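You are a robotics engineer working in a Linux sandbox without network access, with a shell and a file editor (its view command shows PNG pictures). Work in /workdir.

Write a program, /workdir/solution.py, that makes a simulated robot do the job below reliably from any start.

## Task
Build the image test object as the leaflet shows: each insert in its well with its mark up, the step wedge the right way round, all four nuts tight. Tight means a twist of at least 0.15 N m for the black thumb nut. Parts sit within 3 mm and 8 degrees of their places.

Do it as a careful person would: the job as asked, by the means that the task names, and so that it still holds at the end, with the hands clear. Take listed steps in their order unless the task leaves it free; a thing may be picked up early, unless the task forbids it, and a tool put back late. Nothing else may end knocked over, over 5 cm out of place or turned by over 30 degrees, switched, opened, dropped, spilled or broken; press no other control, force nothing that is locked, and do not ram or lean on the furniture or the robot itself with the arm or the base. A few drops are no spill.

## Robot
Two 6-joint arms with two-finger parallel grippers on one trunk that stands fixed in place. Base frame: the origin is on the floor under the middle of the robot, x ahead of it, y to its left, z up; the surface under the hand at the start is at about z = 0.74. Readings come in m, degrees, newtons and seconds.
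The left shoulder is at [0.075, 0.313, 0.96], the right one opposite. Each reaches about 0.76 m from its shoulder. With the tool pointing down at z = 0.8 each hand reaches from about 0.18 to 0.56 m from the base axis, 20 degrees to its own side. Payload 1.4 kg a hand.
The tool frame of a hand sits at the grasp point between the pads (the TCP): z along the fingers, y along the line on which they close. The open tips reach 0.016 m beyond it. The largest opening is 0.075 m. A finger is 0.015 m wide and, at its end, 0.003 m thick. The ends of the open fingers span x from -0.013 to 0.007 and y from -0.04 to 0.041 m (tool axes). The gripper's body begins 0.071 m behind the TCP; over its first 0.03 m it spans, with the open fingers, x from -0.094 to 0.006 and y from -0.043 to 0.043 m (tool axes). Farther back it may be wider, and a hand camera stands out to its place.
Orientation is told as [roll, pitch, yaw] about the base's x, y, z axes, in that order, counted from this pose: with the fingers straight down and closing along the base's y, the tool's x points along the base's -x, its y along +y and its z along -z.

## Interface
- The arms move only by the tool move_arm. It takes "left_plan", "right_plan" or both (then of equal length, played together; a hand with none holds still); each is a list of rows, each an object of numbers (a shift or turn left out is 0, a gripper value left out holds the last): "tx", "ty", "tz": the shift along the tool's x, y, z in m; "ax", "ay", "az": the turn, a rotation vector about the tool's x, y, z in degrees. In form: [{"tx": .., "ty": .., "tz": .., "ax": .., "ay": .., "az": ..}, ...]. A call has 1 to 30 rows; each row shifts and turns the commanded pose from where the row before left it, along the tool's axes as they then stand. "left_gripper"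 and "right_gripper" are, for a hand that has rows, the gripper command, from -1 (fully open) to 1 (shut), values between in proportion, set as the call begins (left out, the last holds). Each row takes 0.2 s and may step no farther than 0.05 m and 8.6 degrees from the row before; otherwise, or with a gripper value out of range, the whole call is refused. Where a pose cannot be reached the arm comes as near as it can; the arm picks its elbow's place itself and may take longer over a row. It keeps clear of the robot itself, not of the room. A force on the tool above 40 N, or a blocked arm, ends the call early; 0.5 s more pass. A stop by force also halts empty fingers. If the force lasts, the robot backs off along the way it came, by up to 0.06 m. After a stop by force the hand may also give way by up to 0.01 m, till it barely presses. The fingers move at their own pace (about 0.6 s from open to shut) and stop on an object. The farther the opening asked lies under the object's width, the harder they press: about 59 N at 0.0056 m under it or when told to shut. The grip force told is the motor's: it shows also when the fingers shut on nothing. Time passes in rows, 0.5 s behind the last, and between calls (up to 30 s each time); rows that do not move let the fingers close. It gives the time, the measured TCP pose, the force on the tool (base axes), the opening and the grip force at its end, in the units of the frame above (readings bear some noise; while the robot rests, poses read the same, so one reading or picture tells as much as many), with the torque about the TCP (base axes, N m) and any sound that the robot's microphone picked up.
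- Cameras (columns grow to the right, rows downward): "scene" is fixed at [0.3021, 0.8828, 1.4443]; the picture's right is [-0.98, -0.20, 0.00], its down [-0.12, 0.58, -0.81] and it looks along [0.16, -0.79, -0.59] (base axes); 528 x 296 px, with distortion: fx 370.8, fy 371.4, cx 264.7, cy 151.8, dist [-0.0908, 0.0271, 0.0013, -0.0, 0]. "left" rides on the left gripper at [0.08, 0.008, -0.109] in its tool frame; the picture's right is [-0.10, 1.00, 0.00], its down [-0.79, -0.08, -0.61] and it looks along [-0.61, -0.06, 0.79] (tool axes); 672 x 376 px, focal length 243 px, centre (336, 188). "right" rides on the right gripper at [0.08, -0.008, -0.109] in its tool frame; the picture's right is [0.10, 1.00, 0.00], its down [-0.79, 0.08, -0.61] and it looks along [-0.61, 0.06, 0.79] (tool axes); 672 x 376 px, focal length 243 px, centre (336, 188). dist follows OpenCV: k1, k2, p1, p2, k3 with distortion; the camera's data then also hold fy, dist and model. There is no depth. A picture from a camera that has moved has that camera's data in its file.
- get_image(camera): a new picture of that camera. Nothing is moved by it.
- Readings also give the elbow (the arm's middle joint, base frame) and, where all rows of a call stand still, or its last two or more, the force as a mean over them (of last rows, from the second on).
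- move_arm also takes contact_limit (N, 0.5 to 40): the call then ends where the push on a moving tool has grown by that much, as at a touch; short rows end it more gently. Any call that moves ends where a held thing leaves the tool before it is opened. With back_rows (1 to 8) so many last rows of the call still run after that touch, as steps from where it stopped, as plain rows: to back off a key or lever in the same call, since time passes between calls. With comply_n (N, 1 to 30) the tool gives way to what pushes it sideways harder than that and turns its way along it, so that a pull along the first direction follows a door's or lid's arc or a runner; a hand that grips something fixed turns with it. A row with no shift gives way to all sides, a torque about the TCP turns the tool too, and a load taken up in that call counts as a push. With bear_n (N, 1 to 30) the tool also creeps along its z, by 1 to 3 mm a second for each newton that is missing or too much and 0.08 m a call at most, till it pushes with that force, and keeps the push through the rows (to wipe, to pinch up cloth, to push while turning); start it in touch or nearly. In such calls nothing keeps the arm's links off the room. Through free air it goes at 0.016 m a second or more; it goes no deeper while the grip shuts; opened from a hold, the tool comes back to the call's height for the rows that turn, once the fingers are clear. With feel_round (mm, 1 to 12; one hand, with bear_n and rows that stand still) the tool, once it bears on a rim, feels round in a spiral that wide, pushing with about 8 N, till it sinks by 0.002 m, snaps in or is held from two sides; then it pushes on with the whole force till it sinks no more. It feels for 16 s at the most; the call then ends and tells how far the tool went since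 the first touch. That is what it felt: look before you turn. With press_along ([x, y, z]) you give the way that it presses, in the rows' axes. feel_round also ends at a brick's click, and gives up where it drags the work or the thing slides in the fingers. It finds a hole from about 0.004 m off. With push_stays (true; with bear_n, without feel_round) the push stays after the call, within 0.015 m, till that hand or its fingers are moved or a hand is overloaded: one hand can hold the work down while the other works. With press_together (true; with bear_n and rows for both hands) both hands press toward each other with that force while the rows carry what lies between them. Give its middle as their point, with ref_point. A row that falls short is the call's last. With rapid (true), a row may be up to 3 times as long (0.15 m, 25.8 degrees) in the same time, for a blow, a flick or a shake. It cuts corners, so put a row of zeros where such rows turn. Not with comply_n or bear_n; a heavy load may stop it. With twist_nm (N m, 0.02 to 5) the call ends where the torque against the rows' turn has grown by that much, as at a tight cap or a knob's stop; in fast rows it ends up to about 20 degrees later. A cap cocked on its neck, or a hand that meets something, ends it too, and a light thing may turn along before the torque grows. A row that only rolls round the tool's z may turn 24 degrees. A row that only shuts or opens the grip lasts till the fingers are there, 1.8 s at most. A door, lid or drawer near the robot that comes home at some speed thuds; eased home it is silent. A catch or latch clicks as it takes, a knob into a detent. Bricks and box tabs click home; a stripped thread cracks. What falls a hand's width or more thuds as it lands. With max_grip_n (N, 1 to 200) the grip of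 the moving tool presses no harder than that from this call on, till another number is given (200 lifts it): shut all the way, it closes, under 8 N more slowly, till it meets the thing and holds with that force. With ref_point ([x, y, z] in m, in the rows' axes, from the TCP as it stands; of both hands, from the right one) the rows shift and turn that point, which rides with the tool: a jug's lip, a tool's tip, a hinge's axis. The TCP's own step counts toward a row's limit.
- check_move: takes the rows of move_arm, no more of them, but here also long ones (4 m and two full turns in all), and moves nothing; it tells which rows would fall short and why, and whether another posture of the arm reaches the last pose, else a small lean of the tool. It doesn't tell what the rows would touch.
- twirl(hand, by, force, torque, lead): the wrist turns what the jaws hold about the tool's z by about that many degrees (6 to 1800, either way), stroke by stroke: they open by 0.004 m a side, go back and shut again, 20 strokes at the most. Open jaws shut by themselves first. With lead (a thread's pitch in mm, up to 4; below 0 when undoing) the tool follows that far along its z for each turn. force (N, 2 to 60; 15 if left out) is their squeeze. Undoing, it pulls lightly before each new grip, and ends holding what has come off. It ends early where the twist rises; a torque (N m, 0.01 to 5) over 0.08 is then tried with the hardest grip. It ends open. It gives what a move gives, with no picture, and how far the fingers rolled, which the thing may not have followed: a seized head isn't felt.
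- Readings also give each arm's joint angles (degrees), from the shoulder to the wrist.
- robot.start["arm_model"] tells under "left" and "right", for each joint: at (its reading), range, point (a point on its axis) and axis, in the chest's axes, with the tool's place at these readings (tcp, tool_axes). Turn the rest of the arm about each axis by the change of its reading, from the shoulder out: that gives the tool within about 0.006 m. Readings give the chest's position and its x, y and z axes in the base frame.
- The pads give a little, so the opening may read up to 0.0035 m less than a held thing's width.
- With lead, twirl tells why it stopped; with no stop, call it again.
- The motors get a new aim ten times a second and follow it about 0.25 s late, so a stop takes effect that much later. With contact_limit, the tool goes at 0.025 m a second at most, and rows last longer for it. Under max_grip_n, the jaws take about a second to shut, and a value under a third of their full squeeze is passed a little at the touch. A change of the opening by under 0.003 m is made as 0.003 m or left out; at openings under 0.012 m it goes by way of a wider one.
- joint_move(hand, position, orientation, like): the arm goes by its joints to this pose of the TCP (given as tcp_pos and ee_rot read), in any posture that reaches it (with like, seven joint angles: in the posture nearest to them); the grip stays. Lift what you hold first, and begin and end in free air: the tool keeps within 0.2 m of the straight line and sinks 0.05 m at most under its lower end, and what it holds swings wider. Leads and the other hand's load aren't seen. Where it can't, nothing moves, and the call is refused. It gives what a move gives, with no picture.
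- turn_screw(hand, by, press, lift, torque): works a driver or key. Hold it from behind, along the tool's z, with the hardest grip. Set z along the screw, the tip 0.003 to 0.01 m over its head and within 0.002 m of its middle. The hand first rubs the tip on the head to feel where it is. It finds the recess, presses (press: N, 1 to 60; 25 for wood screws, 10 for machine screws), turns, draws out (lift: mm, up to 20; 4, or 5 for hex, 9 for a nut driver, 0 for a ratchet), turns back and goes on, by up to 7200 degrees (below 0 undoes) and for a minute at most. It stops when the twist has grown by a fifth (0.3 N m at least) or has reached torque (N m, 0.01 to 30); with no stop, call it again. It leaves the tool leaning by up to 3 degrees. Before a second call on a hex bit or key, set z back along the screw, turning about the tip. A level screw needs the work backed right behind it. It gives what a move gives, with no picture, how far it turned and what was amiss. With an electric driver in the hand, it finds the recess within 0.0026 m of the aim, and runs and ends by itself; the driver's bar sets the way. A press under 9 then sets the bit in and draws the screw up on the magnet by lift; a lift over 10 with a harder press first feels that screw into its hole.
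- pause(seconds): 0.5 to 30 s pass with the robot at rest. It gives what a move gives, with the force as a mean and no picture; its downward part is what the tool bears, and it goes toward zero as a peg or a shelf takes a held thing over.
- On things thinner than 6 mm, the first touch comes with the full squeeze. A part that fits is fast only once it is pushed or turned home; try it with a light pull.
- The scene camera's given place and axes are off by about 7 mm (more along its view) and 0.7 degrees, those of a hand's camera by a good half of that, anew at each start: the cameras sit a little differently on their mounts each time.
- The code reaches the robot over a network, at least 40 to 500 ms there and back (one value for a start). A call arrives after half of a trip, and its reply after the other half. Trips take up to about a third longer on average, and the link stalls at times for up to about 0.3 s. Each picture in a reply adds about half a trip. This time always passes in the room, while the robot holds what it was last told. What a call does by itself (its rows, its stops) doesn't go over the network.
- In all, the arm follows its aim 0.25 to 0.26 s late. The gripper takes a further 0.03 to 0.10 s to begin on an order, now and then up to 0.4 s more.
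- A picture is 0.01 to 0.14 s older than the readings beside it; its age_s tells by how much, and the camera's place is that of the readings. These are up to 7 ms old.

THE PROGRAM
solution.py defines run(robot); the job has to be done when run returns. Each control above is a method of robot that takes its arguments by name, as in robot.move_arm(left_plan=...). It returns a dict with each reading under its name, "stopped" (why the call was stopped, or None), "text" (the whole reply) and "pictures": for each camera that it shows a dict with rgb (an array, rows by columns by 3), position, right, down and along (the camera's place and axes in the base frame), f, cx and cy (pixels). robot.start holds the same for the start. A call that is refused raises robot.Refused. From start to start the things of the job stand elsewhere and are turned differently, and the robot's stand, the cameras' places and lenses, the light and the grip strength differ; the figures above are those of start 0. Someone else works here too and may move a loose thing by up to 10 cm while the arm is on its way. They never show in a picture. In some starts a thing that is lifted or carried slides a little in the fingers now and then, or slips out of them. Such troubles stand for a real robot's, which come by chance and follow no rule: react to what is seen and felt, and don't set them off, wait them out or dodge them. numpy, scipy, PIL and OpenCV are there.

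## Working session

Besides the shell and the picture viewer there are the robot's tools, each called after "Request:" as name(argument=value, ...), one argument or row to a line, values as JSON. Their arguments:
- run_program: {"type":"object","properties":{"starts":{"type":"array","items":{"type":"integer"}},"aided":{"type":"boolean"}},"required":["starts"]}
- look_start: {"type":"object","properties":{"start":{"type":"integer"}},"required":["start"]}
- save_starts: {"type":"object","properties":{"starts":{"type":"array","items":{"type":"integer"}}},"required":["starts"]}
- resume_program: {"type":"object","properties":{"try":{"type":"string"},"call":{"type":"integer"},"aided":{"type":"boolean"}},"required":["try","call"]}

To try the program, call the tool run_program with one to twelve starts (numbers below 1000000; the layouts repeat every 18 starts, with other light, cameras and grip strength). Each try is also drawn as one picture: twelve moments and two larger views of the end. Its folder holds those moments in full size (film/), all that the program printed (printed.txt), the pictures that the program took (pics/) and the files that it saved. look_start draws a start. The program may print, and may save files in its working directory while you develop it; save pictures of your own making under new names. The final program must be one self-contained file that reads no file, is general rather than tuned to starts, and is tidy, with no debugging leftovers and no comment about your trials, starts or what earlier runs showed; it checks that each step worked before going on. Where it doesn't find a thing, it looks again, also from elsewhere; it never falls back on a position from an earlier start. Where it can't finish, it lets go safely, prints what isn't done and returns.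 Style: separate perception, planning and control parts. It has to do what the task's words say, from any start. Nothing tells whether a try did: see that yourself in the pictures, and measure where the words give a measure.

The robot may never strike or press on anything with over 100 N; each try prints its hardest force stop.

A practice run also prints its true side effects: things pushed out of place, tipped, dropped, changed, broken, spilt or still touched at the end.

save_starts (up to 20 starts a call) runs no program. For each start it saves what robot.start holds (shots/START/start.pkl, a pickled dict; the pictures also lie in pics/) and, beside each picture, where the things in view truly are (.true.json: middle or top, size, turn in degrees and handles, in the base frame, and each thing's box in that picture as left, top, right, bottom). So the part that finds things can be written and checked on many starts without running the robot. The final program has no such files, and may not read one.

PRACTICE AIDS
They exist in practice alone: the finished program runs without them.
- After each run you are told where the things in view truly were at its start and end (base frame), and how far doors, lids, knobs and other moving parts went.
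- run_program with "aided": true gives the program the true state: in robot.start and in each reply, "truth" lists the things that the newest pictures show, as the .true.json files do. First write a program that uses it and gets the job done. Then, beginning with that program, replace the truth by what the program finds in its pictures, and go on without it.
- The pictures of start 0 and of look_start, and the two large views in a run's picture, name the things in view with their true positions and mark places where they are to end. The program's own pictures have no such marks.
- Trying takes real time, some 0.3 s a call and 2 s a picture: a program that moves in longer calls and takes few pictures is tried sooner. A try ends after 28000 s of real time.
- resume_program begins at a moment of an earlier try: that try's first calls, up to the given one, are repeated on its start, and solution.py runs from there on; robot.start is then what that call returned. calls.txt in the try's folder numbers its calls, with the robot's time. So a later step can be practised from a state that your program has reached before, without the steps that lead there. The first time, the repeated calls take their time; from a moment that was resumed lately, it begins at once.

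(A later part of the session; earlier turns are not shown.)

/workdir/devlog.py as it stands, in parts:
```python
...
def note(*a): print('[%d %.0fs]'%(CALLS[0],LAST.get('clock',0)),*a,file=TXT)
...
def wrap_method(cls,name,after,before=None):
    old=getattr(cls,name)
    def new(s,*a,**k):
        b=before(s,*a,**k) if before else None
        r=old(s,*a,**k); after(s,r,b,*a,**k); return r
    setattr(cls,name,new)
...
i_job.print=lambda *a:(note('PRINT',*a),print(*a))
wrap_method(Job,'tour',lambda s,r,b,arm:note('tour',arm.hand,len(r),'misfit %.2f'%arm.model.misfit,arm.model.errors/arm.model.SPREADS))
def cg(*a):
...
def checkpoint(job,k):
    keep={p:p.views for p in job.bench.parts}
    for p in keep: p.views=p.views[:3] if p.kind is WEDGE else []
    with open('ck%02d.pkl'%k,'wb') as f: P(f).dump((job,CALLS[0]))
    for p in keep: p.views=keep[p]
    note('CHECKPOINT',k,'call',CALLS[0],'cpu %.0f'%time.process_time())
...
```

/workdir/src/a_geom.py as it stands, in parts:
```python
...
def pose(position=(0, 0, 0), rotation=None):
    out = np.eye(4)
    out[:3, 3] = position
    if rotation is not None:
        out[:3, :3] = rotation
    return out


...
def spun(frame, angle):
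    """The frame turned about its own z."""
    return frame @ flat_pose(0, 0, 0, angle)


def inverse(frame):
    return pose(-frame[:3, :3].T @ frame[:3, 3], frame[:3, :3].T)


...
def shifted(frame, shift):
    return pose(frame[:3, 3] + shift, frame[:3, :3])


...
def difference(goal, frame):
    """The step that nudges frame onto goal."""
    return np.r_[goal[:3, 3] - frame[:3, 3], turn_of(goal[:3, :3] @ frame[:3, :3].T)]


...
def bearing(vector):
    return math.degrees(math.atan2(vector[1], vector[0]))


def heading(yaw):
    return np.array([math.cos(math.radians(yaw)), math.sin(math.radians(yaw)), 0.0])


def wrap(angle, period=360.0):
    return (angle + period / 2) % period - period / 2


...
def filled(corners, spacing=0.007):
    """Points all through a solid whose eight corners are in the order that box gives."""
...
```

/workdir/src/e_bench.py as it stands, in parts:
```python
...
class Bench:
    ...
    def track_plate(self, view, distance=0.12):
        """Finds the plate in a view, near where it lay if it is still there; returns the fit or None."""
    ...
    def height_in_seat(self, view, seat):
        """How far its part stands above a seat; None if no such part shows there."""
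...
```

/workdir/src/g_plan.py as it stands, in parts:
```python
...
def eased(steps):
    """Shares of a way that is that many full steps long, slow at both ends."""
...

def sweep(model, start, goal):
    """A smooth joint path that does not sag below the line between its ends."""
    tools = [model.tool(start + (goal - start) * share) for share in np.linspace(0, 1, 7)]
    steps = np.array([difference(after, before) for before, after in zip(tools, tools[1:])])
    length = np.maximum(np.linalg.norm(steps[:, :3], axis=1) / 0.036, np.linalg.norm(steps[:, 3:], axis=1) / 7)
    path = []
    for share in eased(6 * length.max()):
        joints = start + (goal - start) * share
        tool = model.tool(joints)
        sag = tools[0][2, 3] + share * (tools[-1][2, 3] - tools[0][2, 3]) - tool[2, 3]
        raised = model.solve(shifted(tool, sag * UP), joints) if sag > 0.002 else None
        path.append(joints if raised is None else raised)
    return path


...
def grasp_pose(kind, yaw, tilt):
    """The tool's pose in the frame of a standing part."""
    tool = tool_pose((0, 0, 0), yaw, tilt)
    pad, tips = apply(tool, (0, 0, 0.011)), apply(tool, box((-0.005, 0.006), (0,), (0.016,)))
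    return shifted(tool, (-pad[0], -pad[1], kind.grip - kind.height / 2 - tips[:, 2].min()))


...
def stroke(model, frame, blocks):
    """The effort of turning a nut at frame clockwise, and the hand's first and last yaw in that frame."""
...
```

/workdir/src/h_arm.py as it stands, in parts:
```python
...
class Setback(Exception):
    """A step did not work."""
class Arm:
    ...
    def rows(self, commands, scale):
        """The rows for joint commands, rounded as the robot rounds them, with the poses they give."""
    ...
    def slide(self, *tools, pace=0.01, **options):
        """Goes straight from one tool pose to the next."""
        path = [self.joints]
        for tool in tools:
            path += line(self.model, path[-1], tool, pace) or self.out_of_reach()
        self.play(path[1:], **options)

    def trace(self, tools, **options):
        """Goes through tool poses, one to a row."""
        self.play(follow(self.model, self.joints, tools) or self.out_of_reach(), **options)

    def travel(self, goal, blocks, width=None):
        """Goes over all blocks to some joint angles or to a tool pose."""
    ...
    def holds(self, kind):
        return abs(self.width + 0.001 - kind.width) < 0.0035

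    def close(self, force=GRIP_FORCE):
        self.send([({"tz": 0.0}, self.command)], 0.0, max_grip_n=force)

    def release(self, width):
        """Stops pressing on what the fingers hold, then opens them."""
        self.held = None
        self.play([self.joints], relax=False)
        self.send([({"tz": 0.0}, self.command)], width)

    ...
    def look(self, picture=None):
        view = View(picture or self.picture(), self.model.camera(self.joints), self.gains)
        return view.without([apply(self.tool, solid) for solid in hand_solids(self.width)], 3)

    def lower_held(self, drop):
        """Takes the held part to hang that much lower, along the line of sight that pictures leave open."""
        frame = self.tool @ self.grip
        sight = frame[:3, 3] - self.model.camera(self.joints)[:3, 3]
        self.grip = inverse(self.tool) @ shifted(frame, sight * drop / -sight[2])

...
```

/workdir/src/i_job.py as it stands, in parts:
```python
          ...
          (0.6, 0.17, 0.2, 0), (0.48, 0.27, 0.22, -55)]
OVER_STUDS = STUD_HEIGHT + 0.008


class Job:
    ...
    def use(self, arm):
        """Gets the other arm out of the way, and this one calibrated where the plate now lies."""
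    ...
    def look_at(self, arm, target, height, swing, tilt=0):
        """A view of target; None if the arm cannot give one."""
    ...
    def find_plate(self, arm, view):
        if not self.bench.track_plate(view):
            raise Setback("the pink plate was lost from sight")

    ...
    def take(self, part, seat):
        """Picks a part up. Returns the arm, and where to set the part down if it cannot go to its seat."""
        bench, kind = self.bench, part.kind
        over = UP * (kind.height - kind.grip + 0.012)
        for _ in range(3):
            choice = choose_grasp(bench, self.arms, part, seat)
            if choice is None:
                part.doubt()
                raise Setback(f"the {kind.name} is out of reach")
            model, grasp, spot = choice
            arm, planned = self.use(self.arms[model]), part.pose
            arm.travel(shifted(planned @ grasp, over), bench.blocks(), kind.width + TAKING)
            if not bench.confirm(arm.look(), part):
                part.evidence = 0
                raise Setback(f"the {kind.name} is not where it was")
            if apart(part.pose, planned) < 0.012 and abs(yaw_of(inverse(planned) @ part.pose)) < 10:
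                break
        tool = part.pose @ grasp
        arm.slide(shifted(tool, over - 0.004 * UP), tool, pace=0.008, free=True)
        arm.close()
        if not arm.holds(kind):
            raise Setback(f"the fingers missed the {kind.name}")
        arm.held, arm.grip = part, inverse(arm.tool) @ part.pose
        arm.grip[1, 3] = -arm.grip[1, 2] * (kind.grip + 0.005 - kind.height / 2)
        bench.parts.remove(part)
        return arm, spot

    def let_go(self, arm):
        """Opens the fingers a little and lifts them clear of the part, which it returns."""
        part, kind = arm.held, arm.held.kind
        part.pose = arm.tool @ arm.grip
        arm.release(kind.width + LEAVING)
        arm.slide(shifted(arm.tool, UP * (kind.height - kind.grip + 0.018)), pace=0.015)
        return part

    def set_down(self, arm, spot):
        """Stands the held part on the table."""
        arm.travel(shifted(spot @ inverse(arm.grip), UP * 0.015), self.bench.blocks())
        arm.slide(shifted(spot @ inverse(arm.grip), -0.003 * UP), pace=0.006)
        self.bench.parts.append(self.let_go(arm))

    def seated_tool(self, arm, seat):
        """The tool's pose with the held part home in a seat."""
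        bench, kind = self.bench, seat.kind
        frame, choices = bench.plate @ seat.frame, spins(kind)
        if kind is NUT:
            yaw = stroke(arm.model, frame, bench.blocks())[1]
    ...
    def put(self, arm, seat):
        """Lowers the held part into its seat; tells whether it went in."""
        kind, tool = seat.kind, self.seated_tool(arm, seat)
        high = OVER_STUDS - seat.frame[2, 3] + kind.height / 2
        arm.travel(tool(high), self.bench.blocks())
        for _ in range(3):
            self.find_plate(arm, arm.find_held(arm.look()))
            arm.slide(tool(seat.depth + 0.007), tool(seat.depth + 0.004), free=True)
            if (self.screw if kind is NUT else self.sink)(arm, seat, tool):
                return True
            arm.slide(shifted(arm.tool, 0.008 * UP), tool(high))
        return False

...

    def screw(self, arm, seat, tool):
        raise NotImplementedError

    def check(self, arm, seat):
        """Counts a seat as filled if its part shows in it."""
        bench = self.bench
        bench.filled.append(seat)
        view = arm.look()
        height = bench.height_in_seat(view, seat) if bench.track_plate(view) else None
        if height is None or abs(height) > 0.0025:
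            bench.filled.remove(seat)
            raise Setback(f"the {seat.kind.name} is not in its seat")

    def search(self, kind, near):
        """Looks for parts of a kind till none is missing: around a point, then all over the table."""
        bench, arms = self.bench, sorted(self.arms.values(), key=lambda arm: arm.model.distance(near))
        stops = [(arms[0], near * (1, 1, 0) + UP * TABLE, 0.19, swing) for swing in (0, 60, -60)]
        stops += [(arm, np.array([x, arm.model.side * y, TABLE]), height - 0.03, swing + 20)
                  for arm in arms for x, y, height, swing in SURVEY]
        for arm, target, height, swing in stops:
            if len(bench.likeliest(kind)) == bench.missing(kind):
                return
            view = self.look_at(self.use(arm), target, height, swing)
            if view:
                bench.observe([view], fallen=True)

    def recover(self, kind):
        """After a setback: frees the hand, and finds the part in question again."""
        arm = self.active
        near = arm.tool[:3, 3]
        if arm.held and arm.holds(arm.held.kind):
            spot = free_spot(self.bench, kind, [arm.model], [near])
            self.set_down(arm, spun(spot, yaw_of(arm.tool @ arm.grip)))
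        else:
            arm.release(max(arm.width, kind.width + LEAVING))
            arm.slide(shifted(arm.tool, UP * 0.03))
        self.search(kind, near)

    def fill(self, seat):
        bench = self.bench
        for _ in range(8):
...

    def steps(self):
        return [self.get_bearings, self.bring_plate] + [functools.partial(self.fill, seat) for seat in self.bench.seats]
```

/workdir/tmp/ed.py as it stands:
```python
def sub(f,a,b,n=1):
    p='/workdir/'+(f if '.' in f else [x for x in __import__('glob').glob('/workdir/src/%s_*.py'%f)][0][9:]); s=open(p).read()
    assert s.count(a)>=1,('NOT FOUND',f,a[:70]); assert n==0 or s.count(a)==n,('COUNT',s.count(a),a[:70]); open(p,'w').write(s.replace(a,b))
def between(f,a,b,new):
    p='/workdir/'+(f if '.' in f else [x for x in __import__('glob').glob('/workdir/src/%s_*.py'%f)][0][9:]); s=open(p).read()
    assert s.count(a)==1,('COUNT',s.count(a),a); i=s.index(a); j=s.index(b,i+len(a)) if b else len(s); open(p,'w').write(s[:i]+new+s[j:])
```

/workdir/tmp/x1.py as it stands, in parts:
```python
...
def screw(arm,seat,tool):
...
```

View /workdir/tmp/m.png

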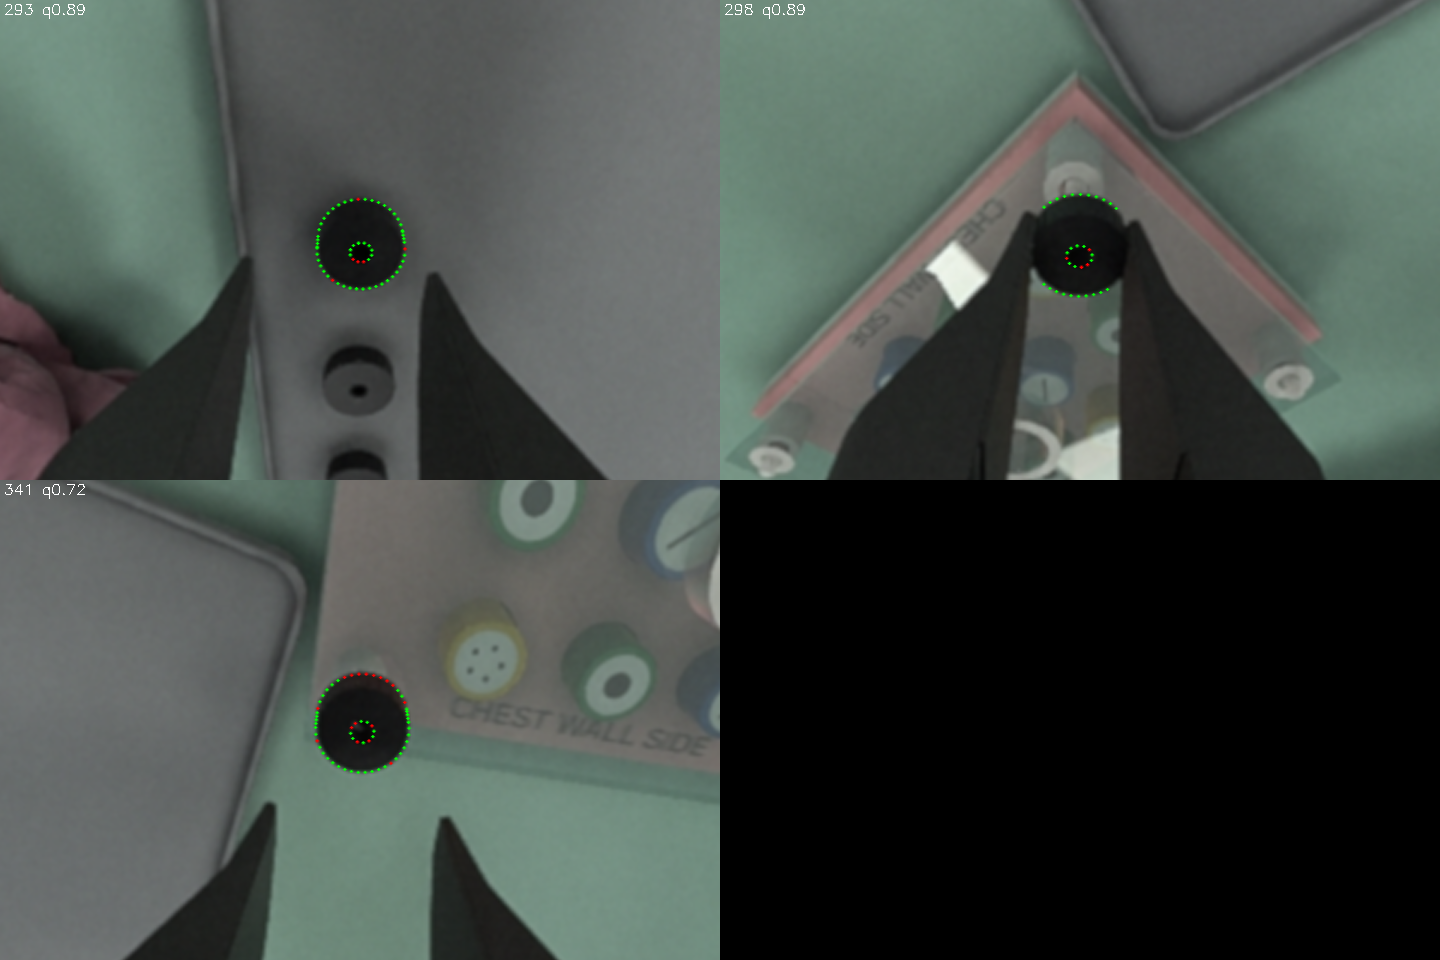

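```bash
cd /workdir/tmp; python3 - <<'E'
from ed import *
between('i','    def screw(self','    def search','''    def screw(self, arm, seat, tool):
        """Sets the held nut on its stud and gives it a first turn; tells whether the thread holds it."""
        frame = self.bench.plate @ seat.frame
        _, first, last = stroke(arm.model, frame, self.bench.blocks())
        arm.slide(tool(seat.depth + 0.001), tool(seat.depth - 0.007), pace=0.004)
        arm.lower_held(np.clip(arm.tool[2, 3] - tool(seat.depth - 0.0007)[2, 3], -0.004, 0.004))
        down = tool(seat.depth - 0.008)
        arm.trace([shifted(down, 0.004 * math.sin(math.pi * share) * heading(1080 * share))
                   for share in np.linspace(0, 1, 20)])
        arm.trace(rolls(down, frame, last - first), rapid=True)
        before = arm.tool
        arm.slide(shifted(before, 0.012 * UP), pace=0.006)
        threaded = arm.tool[2, 3] - before[2, 3] < 0.0055
        if threaded:
            arm.slide(before)
        return threaded

    def check(self, arm, seat, allowed=0.0025):
        """Tells whether a seat's part shows in it, no higher than allowed; looks from elsewhere before saying no."""
        bench = self.bench
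        for swing in (None, 40, -40):
            view = arm.look() if swing is None else self.look_at(arm, (bench.plate @ seat.frame)[:3, 3], 0.15, swing)
            height = bench.height_in_seat(view, seat) if view and bench.track_plate(view) else None
            if height is not None and -0.003 < height < allowed:
                return True
        return False

    # The nuts

    def is_tight(self, arm, frame):
        """Twists the held nut through the soft wrist; tells whether it stands that."""
        for _ in range(5):
            goal = rolls(arm.tool, frame, -PROOF_TURN)[-1]
            arm.trace([goal] * 2, relax=False)
            if difference(arm.tool, goal)[5] * STIFFNESS[5] > TIGHT:
                return True
        return False

    def run_down(self, arm, seat):
        """Turns a nut that is on its stud, stroke by stroke; tells whether it got tight."""
        bench, opening = self.bench, NUT.width + 0.016

        def tool(yaw, rise=0.0):
            return bench.plate @ seat.frame @ pose(rise * UP) @ grasp_pose(NUT, yaw, 0)

        _, first, last = stroke(arm.model, bench.plate @ seat.frame, bench.blocks())
        arm.travel(tool(first, 0.028), bench.blocks(), opening)
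        self.find_plate(arm, arm.look())
        arm.slide(tool(first, 0.024), tool(first), free=True)
        frame = bench.plate @ seat.frame
        for _ in range(16):
            arm.close(NUT_GRIP)
            if not arm.holds(NUT):
                return False
            try:
                arm.trace(rolls(tool(first), frame, last - first), rapid=True, relax=False, twist_nm=TIGHT)
            except Setback:
                if not arm.holds(NUT):
                    return False
                if self.is_tight(arm, frame):
                    return True
            yaw = wrap(bearing((inverse(frame) @ arm.tool)[:3, 1]) - 90 - first + 150) + first - 150
            arm.trace([arm.tool] + rolls(tool(yaw), frame, first - yaw), width=opening, rapid=True, relax=False)
        return False

    def tighten(self, seat):
        frame, blocks = self.bench.plate @ seat.frame, self.bench.blocks()
        arm = self.use(self.arms[min(self.arms, key=lambda model: stroke(model, frame, blocks)[0]
                                     - (model is self.active.model))])
        for _ in range(4):
            tight = self.run_down(arm, seat)
            arm.release(NUT.width + 0.016)
            arm.slide(shifted(arm.tool, UP * 0.03), pace=0.015)
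            if tight and self.check(arm, seat):
                return
        raise Setback("a nut could not be tightened")

''')
sub('i','''                    self.let_go(arm)
                    return self.check(arm, seat)
''','''                    self.let_go(arm)
                    bench.filled.append(seat)
                    if seat.kind is NUT or self.check(arm, seat):
                        return
                    bench.filled.remove(seat)
                    raise Setback(f"the {seat.kind.name} is not in its seat")
''')
between('i','    def steps','','''    def steps(self):
        steps = [self.get_bearings, self.bring_plate]
        for seat in self.bench.seats:
            steps += [functools.partial(step, seat) for step in [self.fill] + [self.tighten] * (seat.kind is NUT)]
        return steps
''')
sub('i','''        arm.travel(tool(high), self.bench.blocks())
        for _ in range(3):
''','''        for _ in range(3):
            arm.travel(tool(high), self.bench.blocks())
''')
sub('i','''            arm.slide(shifted(arm.tool, 0.008 * UP), tool(high))
''','')
sub('i','OVER_STUDS = STUD_HEIGHT + 0.008\n','OVER_STUDS = STUD_HEIGHT + 0.008\nNUT_GRIP, PROOF_TURN, TIGHT = 25, 2.4, 0.27\n')
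sub('g','''def sweep(model''','''def rolls(tool, frame, angle):
    """Tool poses that turn about a frame's z, in quick rows."""
    return [spun(frame, angle * share) @ inverse(frame) @ tool for share in eased(abs(angle) / 22)]


def sweep(model''')
sub('devlog.py',"wrap_method(Job,'tour'","""wrap_method(Job,'is_tight',lambda s,r,b,arm,f:note('TIGHT',r,arm.reply[arm.hand+'_wrist_torque'],'strokes',sum('twist_nm' in m['k'] for m in MOVES)))
wrap_method(Job,'screw',lambda s,r,b,*a:note('THREADED',r))
wrap_method(Job,'tour'""")
E
cat > x2.py <<'E'
b=job.bench
for k,step in list(enumerate(job.steps()))[17:]:
    step(); checkpoint(job,k+1)
seat=b.seats[-2]; arm=job.active
if job.run_down(arm,seat):
    frame=b.plate@seat.frame; arm.close(200)
    for a in (3,4,5,6,8,10):
        goal=rolls(arm.tool,frame,-a)[-1]; arm.trace([goal]*3,relax=False); note('BRUTE',a,'lag %.1f'%difference(arm.tool,goal)[5],arm.reply[arm.hand+'_wrist_torque'],arm.width,[l for l in arm.reply['text'].splitlines() if not l.startswith(('left','right','clock','chest'))])
arm.release(.04); arm.slide(shifted(arm.tool,.04*UP)); job.check(arm,seat)
E
cd ..; echo '{"run":"023","ck":17,"script":"x2"}' > tmp/cfg.json
```

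```text
(no output)
```

Request:
resume_program(
  try="023_start0",
  call=291,
  aided=true,
)

```text
start 0: the program ran to its end; ended at 892 s after 131 calls; force stops 0; side effects: none; picture: runs/025_start0/film.png
truly, at the start (base frame, m): pink insert plate middle [0.534, 0.039, 0.766], turned 111.0 degrees; blue fibre insert middle [0.545, 0.29, 0.758], turned -90.0 degrees; yellow speck insert middle [0.649, 0.356, 0.758], turned -90.0 degrees; green mass insert middle [0.597, 0.224, 0.758], turned -90.0 degrees; green mass insert middle [0.649, 0.29, 0.758], turned -90.0 degrees; blue fibre insert middle [0.597, 0.356, 0.758], turned -90.0 degrees; yellow speck insert middle [0.545, 0.224, 0.758], turned -90.0 degrees; yellow speck insert middle [0.597, 0.29, 0.758], turned -90.0 degrees; green mass insert middle [0.545, 0.356, 0.758], turned -90.0 degrees; blue fibre insert middle [0.649, 0.224, 0.758], turned -90.0 degrees; step wedge middle [0.441, 0.254, 0.758], turned 0.0 degrees; clear cover plate middle [0.545, -0.176, 0.753], turned 0.0 degrees; red contrast plug middle [0.282, -0.231, 0.751], turned 0.0 degrees; white spacer middle [0.493, 0.356, 0.753], turned -90.0 degrees; white spacer middle [0.493, 0.29, 0.753], turned -90.0 degrees; white spacer middle [0.493, 0.224, 0.753], turned -90.0 degrees
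truly, at the end (base frame, m): pink insert plate middle [0.355, -0.006, 0.766], turned 101.0 degrees; blue fibre insert middle [0.328, -0.066, 0.764], turned 99.0 degrees; yellow speck insert middle [0.403, -0.051, 0.764], turned -114.0 degrees; green mass insert middle [0.314, 0.009, 0.764], turned -168.0 degrees; green mass insert middle [0.396, -0.014, 0.764], turned -168.0 degrees; yellow speck insert middle [0.321, -0.028, 0.764], turned -114.0 degrees; yellow speck insert middle [0.351, 0.016, 0.764], turned 174.0 degrees; blue fibre insert middle [0.358, -0.021, 0.764], turned -79.0 degrees; step wedge middle [0.344, 0.053, 0.764], turned 101.0 degrees; clear cover plate middle [0.354, -0.006, 0.788], turned 101.0 degrees; red contrast plug middle [0.282, -0.231, 0.751], turned 0.0 degrees; white spacer middle [0.391, 0.089, 0.77], turned -132.0 degrees; white spacer middle [0.285, 0.068, 0.77], turned -150.0 degrees; white spacer middle [0.424, -0.08, 0.77], turned 140.0 degrees; white spacer middle [0.318, -0.1, 0.77], turned 173.0 degrees; black thumb nut middle [0.649, -0.284, 0.751], turned -90.0 degrees
Trying again: the pink plate was lost from sight.
Trying again: the nut is not where it was.
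Trying again: the nut is not where it was.
Trying again: the nut is not where it was.
Trying again: the pink plate was lost from sight.
Trying again: the pink plate was lost from sight.
Trying again: the pink plate was lost from sight.
Trying again: the nut is not where it was.
FAILED Setback('the nut could not be put in')
```

```bash
cd /workdir; ./lg 025 "CONTACT|height|held|sink|Setback|Error|confirm|grasp|STOP|SOUND|search|PRINT|TIGHT|THREAD|BRUTE|screw|is_tight|plate f" 170
```

```text
== /workdir/runs/025_start0/dev.txt
[291 0s] grasp nut [48.6 -27.2 75.4] ('R', 0, False)
[293 598s] confirm nut True d [-0.1 4.3 -2.6 -0. -0. 0.] err [-6.6 16.3 0.7]
[298 610s] held q0.84 c0.95 s0.55 d [1.5 -0.3 -1.6 -0. -0. 0.]
[298 610s] plate find_plate<put n149 q0.74 d[0.6 -0.8 -0.9 0.4 -0.8 -0.2] err[-9.3 15.9 -1.3 0.2 -0.3 1.]
[300 616s] move slide<screw<put 7 miss [0.8 1. 9.8 0.1 -0.4 0.1] w22.7 z810.2
[300 616s] CONTACT nut 3.5
[301 621s] move trace<screw<put 20 miss [0.8 0.5 6.4 -0.1 -0.4 -0.1] w22.7 z809.3
[302 624s] move trace<screw<put 12 miss [0.5 0.8 5.1 -0.1 -0.2 0.5] w22.7 z808.0
[303 626s] move slide<screw<put 4 miss [-1.8 -1.5 -9.2 -0.5 0.6 0.1] w22.7 z810.7
[304 628s] move slide<screw<put 2 miss [-0.8 -1.2 0.6 -0.5 0.3 0.1] w22.7 z808.6
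[304 628s] THREADED True
[310 640s] plate find_plate<run_down n211 q0.72 d[-0.5 -0.2 -0.6 0. 0.4 -0.3] err[-8.8 16.7 -1.9 0.2 0.1 0.7]
[340 720s] STOPPED stopped in row 4 (right hand): the torque grew by the amount asked; the commanded pose is now the measured one
[341 721s] move trace<is_tight<run_down 2 miss [-0.4 -1. -1.1 -0.1 -0. 1.1] w21.4 z800.7
[342 722s] move trace<is_tight<run_down 2 miss [-0.1 -0.2 -0.2 -0.2 0.2 1.6] w21.4 z800.5
[342 722s] TIGHT True [-0.08, 0.01, 0.14] strokes 10
[346 726s] height 0.5 q0.68 c0.97 s1.00 true [-243. -181.6 -40. 0.]
[346 726s] grasp nut [53.8 -27.2 75.4] ('R', 0, False)
[348 731s] confirm nut True d [7.4 6.7 -0.9 -0. -0. 0.] err None
[352 742s] held q0.56 c0.75 s0.53 d [0.3 -0.2 -2.1 -0. -1.5 0.]
[352 742s] plate find_plate<put None None 
[352 742s] PRINT Trying again: the pink plate was lost from sight.
[357 752s] searched nut [(array([33.5, -14.9, 74.8]), 1, np.float64(2.5)), (array([64.2, -27. , 75.3]), 0, np.float64(2.1)), (array([59. , -27.1, 75.3]), 0, np.float64(1.
[357 752s] grasp nut [33.5 -14.9 74.8] ('R', 0, False)
[359 758s] confirm nut False d [0. 0. 0. 0. 0. 0.] err None
[359 758s] PRINT Trying again: the nut is not where it was.
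[366 769s] searched nut [(array([64.2, -27. , 75.3]), 0, np.float64(2.1)), (array([59. , -27.1, 75.3]), 0, np.float64(1.5)), (array([33.4, -14.9, 74.8]), 0, np.float64(0.
[366 769s] grasp nut [33.4 -14.9 74.8] ('R', 0, False)
[368 775s] confirm nut False d [0. 0. 0. 0. 0. 0.] err None
[368 775s] PRINT Trying again: the nut is not where it was.
[373 782s] searched nut [(array([64.2, -27. , 75.3]), 0, np.float64(2.1)), (array([59. , -27.1, 75.3]), 0, np.float64(1.5)), (array([33.3, -14.8, 74.9]), 0, np.float64(0.
[373 782s] grasp nut [33.3 -14.8 74.9] ('R', 0, False)
[375 786s] confirm nut False d [0. 0. 0. 0. 0. 0.] err None
[375 786s] PRINT Trying again: the nut is not where it was.
[382 797s] searched nut [(array([64.2, -27. , 75.3]), 0, np.float64(2.1)), (array([59. , -27.1, 75.3]), 0, np.float64(1.5)), (array([33.5, -14.9, 74.8]), 0, np.float64(0.
[382 797s] grasp nut [33.5 -14.9 74.8] ('R', 0, False)
[384 802s] confirm nut True d [-2. 0.6 0.2 -0. -0. -0.] err None
[388 813s] held q0.62 c0.77 s0.57 d [1. -0.3 -0.9 -0. -1.3 -0.]
[388 813s] plate find_plate<put None None 
[388 813s] PRINT Trying again: the pink plate was lost from sight.
[393 824s] searched nut [(array([64.2, -27. , 75.3]), 0, np.float64(2.1)), (array([59. , -27.1, 75.3]), 0, np.float64(1.5)), (array([33.6, -14.5, 74.9]), 0, np.float64(1.
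[393 824s] grasp nut [33.6 -14.5 74.9] ('R', 0, False)
[395 830s] confirm nut True d [-3.1 2. -1. -0. 0. 0.] err None
[399 840s] held q0.63 c0.81 s0.53 d [0.8 -0.2 -1.3 0. -1.4 0.]
[399 840s] plate find_plate<put None None 
[399 840s] PRINT Trying again: the pink plate was lost from sight.
[404 851s] searched nut [(array([64.2, -27. , 75.3]), 0, np.float64(2.1)), (array([33.6, -14.5, 74.9]), 0, np.float64(2.0)), (array([59. , -27.1, 75.3]), 0, np.float64(1.
[404 851s] grasp nut [33.6 -14.5 74.9] ('R', 0, False)
[406 857s] confirm nut True d [-1.5 -0.2 -1.1 0. -0. 0.] err None
[410 868s] held q0.67 c0.75 s0.58 d [1.3 -0.3 -0.9 -0. -1.3 0.]
[410 868s] plate find_plate<put None None 
[410 868s] PRINT Trying again: the pink plate was lost from sight.
[415 879s] searched nut [(array([33.5, -14.6, 74.9]), 0, np.float64(2.5)), (array([64.2, -27. , 75.3]), 0, np.float64(2.1)), (array([59. , -27.1, 75.3]), 0, np.float64(1.
[415 879s] grasp nut [33.5 -14.6 74.9] ('R', 0, False)
[417 885s] confirm nut False d [0. 0. 0. 0. 0. 0.] err None
[417 885s] PRINT Trying again: the nut is not where it was.
[422 892s] searched nut [(array([64.2, -27. , 75.3]), 0, np.float64(2.1)), (array([59. , -27.1, 75.3]), 0, np.float64(1.5)), (array([33.5, -14.6, 74.9]), 0, np.float64(0.
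 raise Setback(f"the {seat.kind.name} could not be put in")
h_arm.Setback: the nut could not be put in
```

```bash
cd /workdir && ls && wc -l src/*.py && cat solution.py && cat tmp/cfg.json
```

```text
__pycache__
core0.py
dev.py
devlog.py
dl.py
kin.py
lg
mont.py
pics
r
runs
shots
show.py
solution.py
src
start0
tmp
vis.py
  181 src/a_geom.py
  198 src/b_edges.py
   81 src/c_plate.py
  327 src/d_parts.py
  195 src/e_bench.py
  139 src/f_model.py
  275 src/g_plan.py
  162 src/h_arm.py
  330 src/i_job.py
 1888 total
import sys, glob, json, traceback; sys.path[:0]=['/workdir','/workdir/src']
import devlog
from devlog import *
def run(robot):
    C=json.load(open('/workdir/tmp/cfg.json')); robot=Spy(robot); first=0
    if C.get('run'):
        first=C['ck']; job=restore(glob.glob('/workdir/runs/%s*/ck%02d.pkl'%(C['run'],first))[0],robot)
    else: job=Job(robot)
    JOB[0]=job
    try:
        if C.get('script'): exec(open('/workdir/tmp/'+C['script']+'.py').read(),dict(globals(),job=job,robot=robot)); return
        for k,step in list(enumerate(job.steps()))[first:C.get('stop',99)]:
            step(); checkpoint(job,k+1)
    except Exception as e:
        note(traceback.format_exc()); print('FAILED',repr(e))
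    finally: save(start=robot.start)
{"run":"023","ck":17,"script":"x2"}
```

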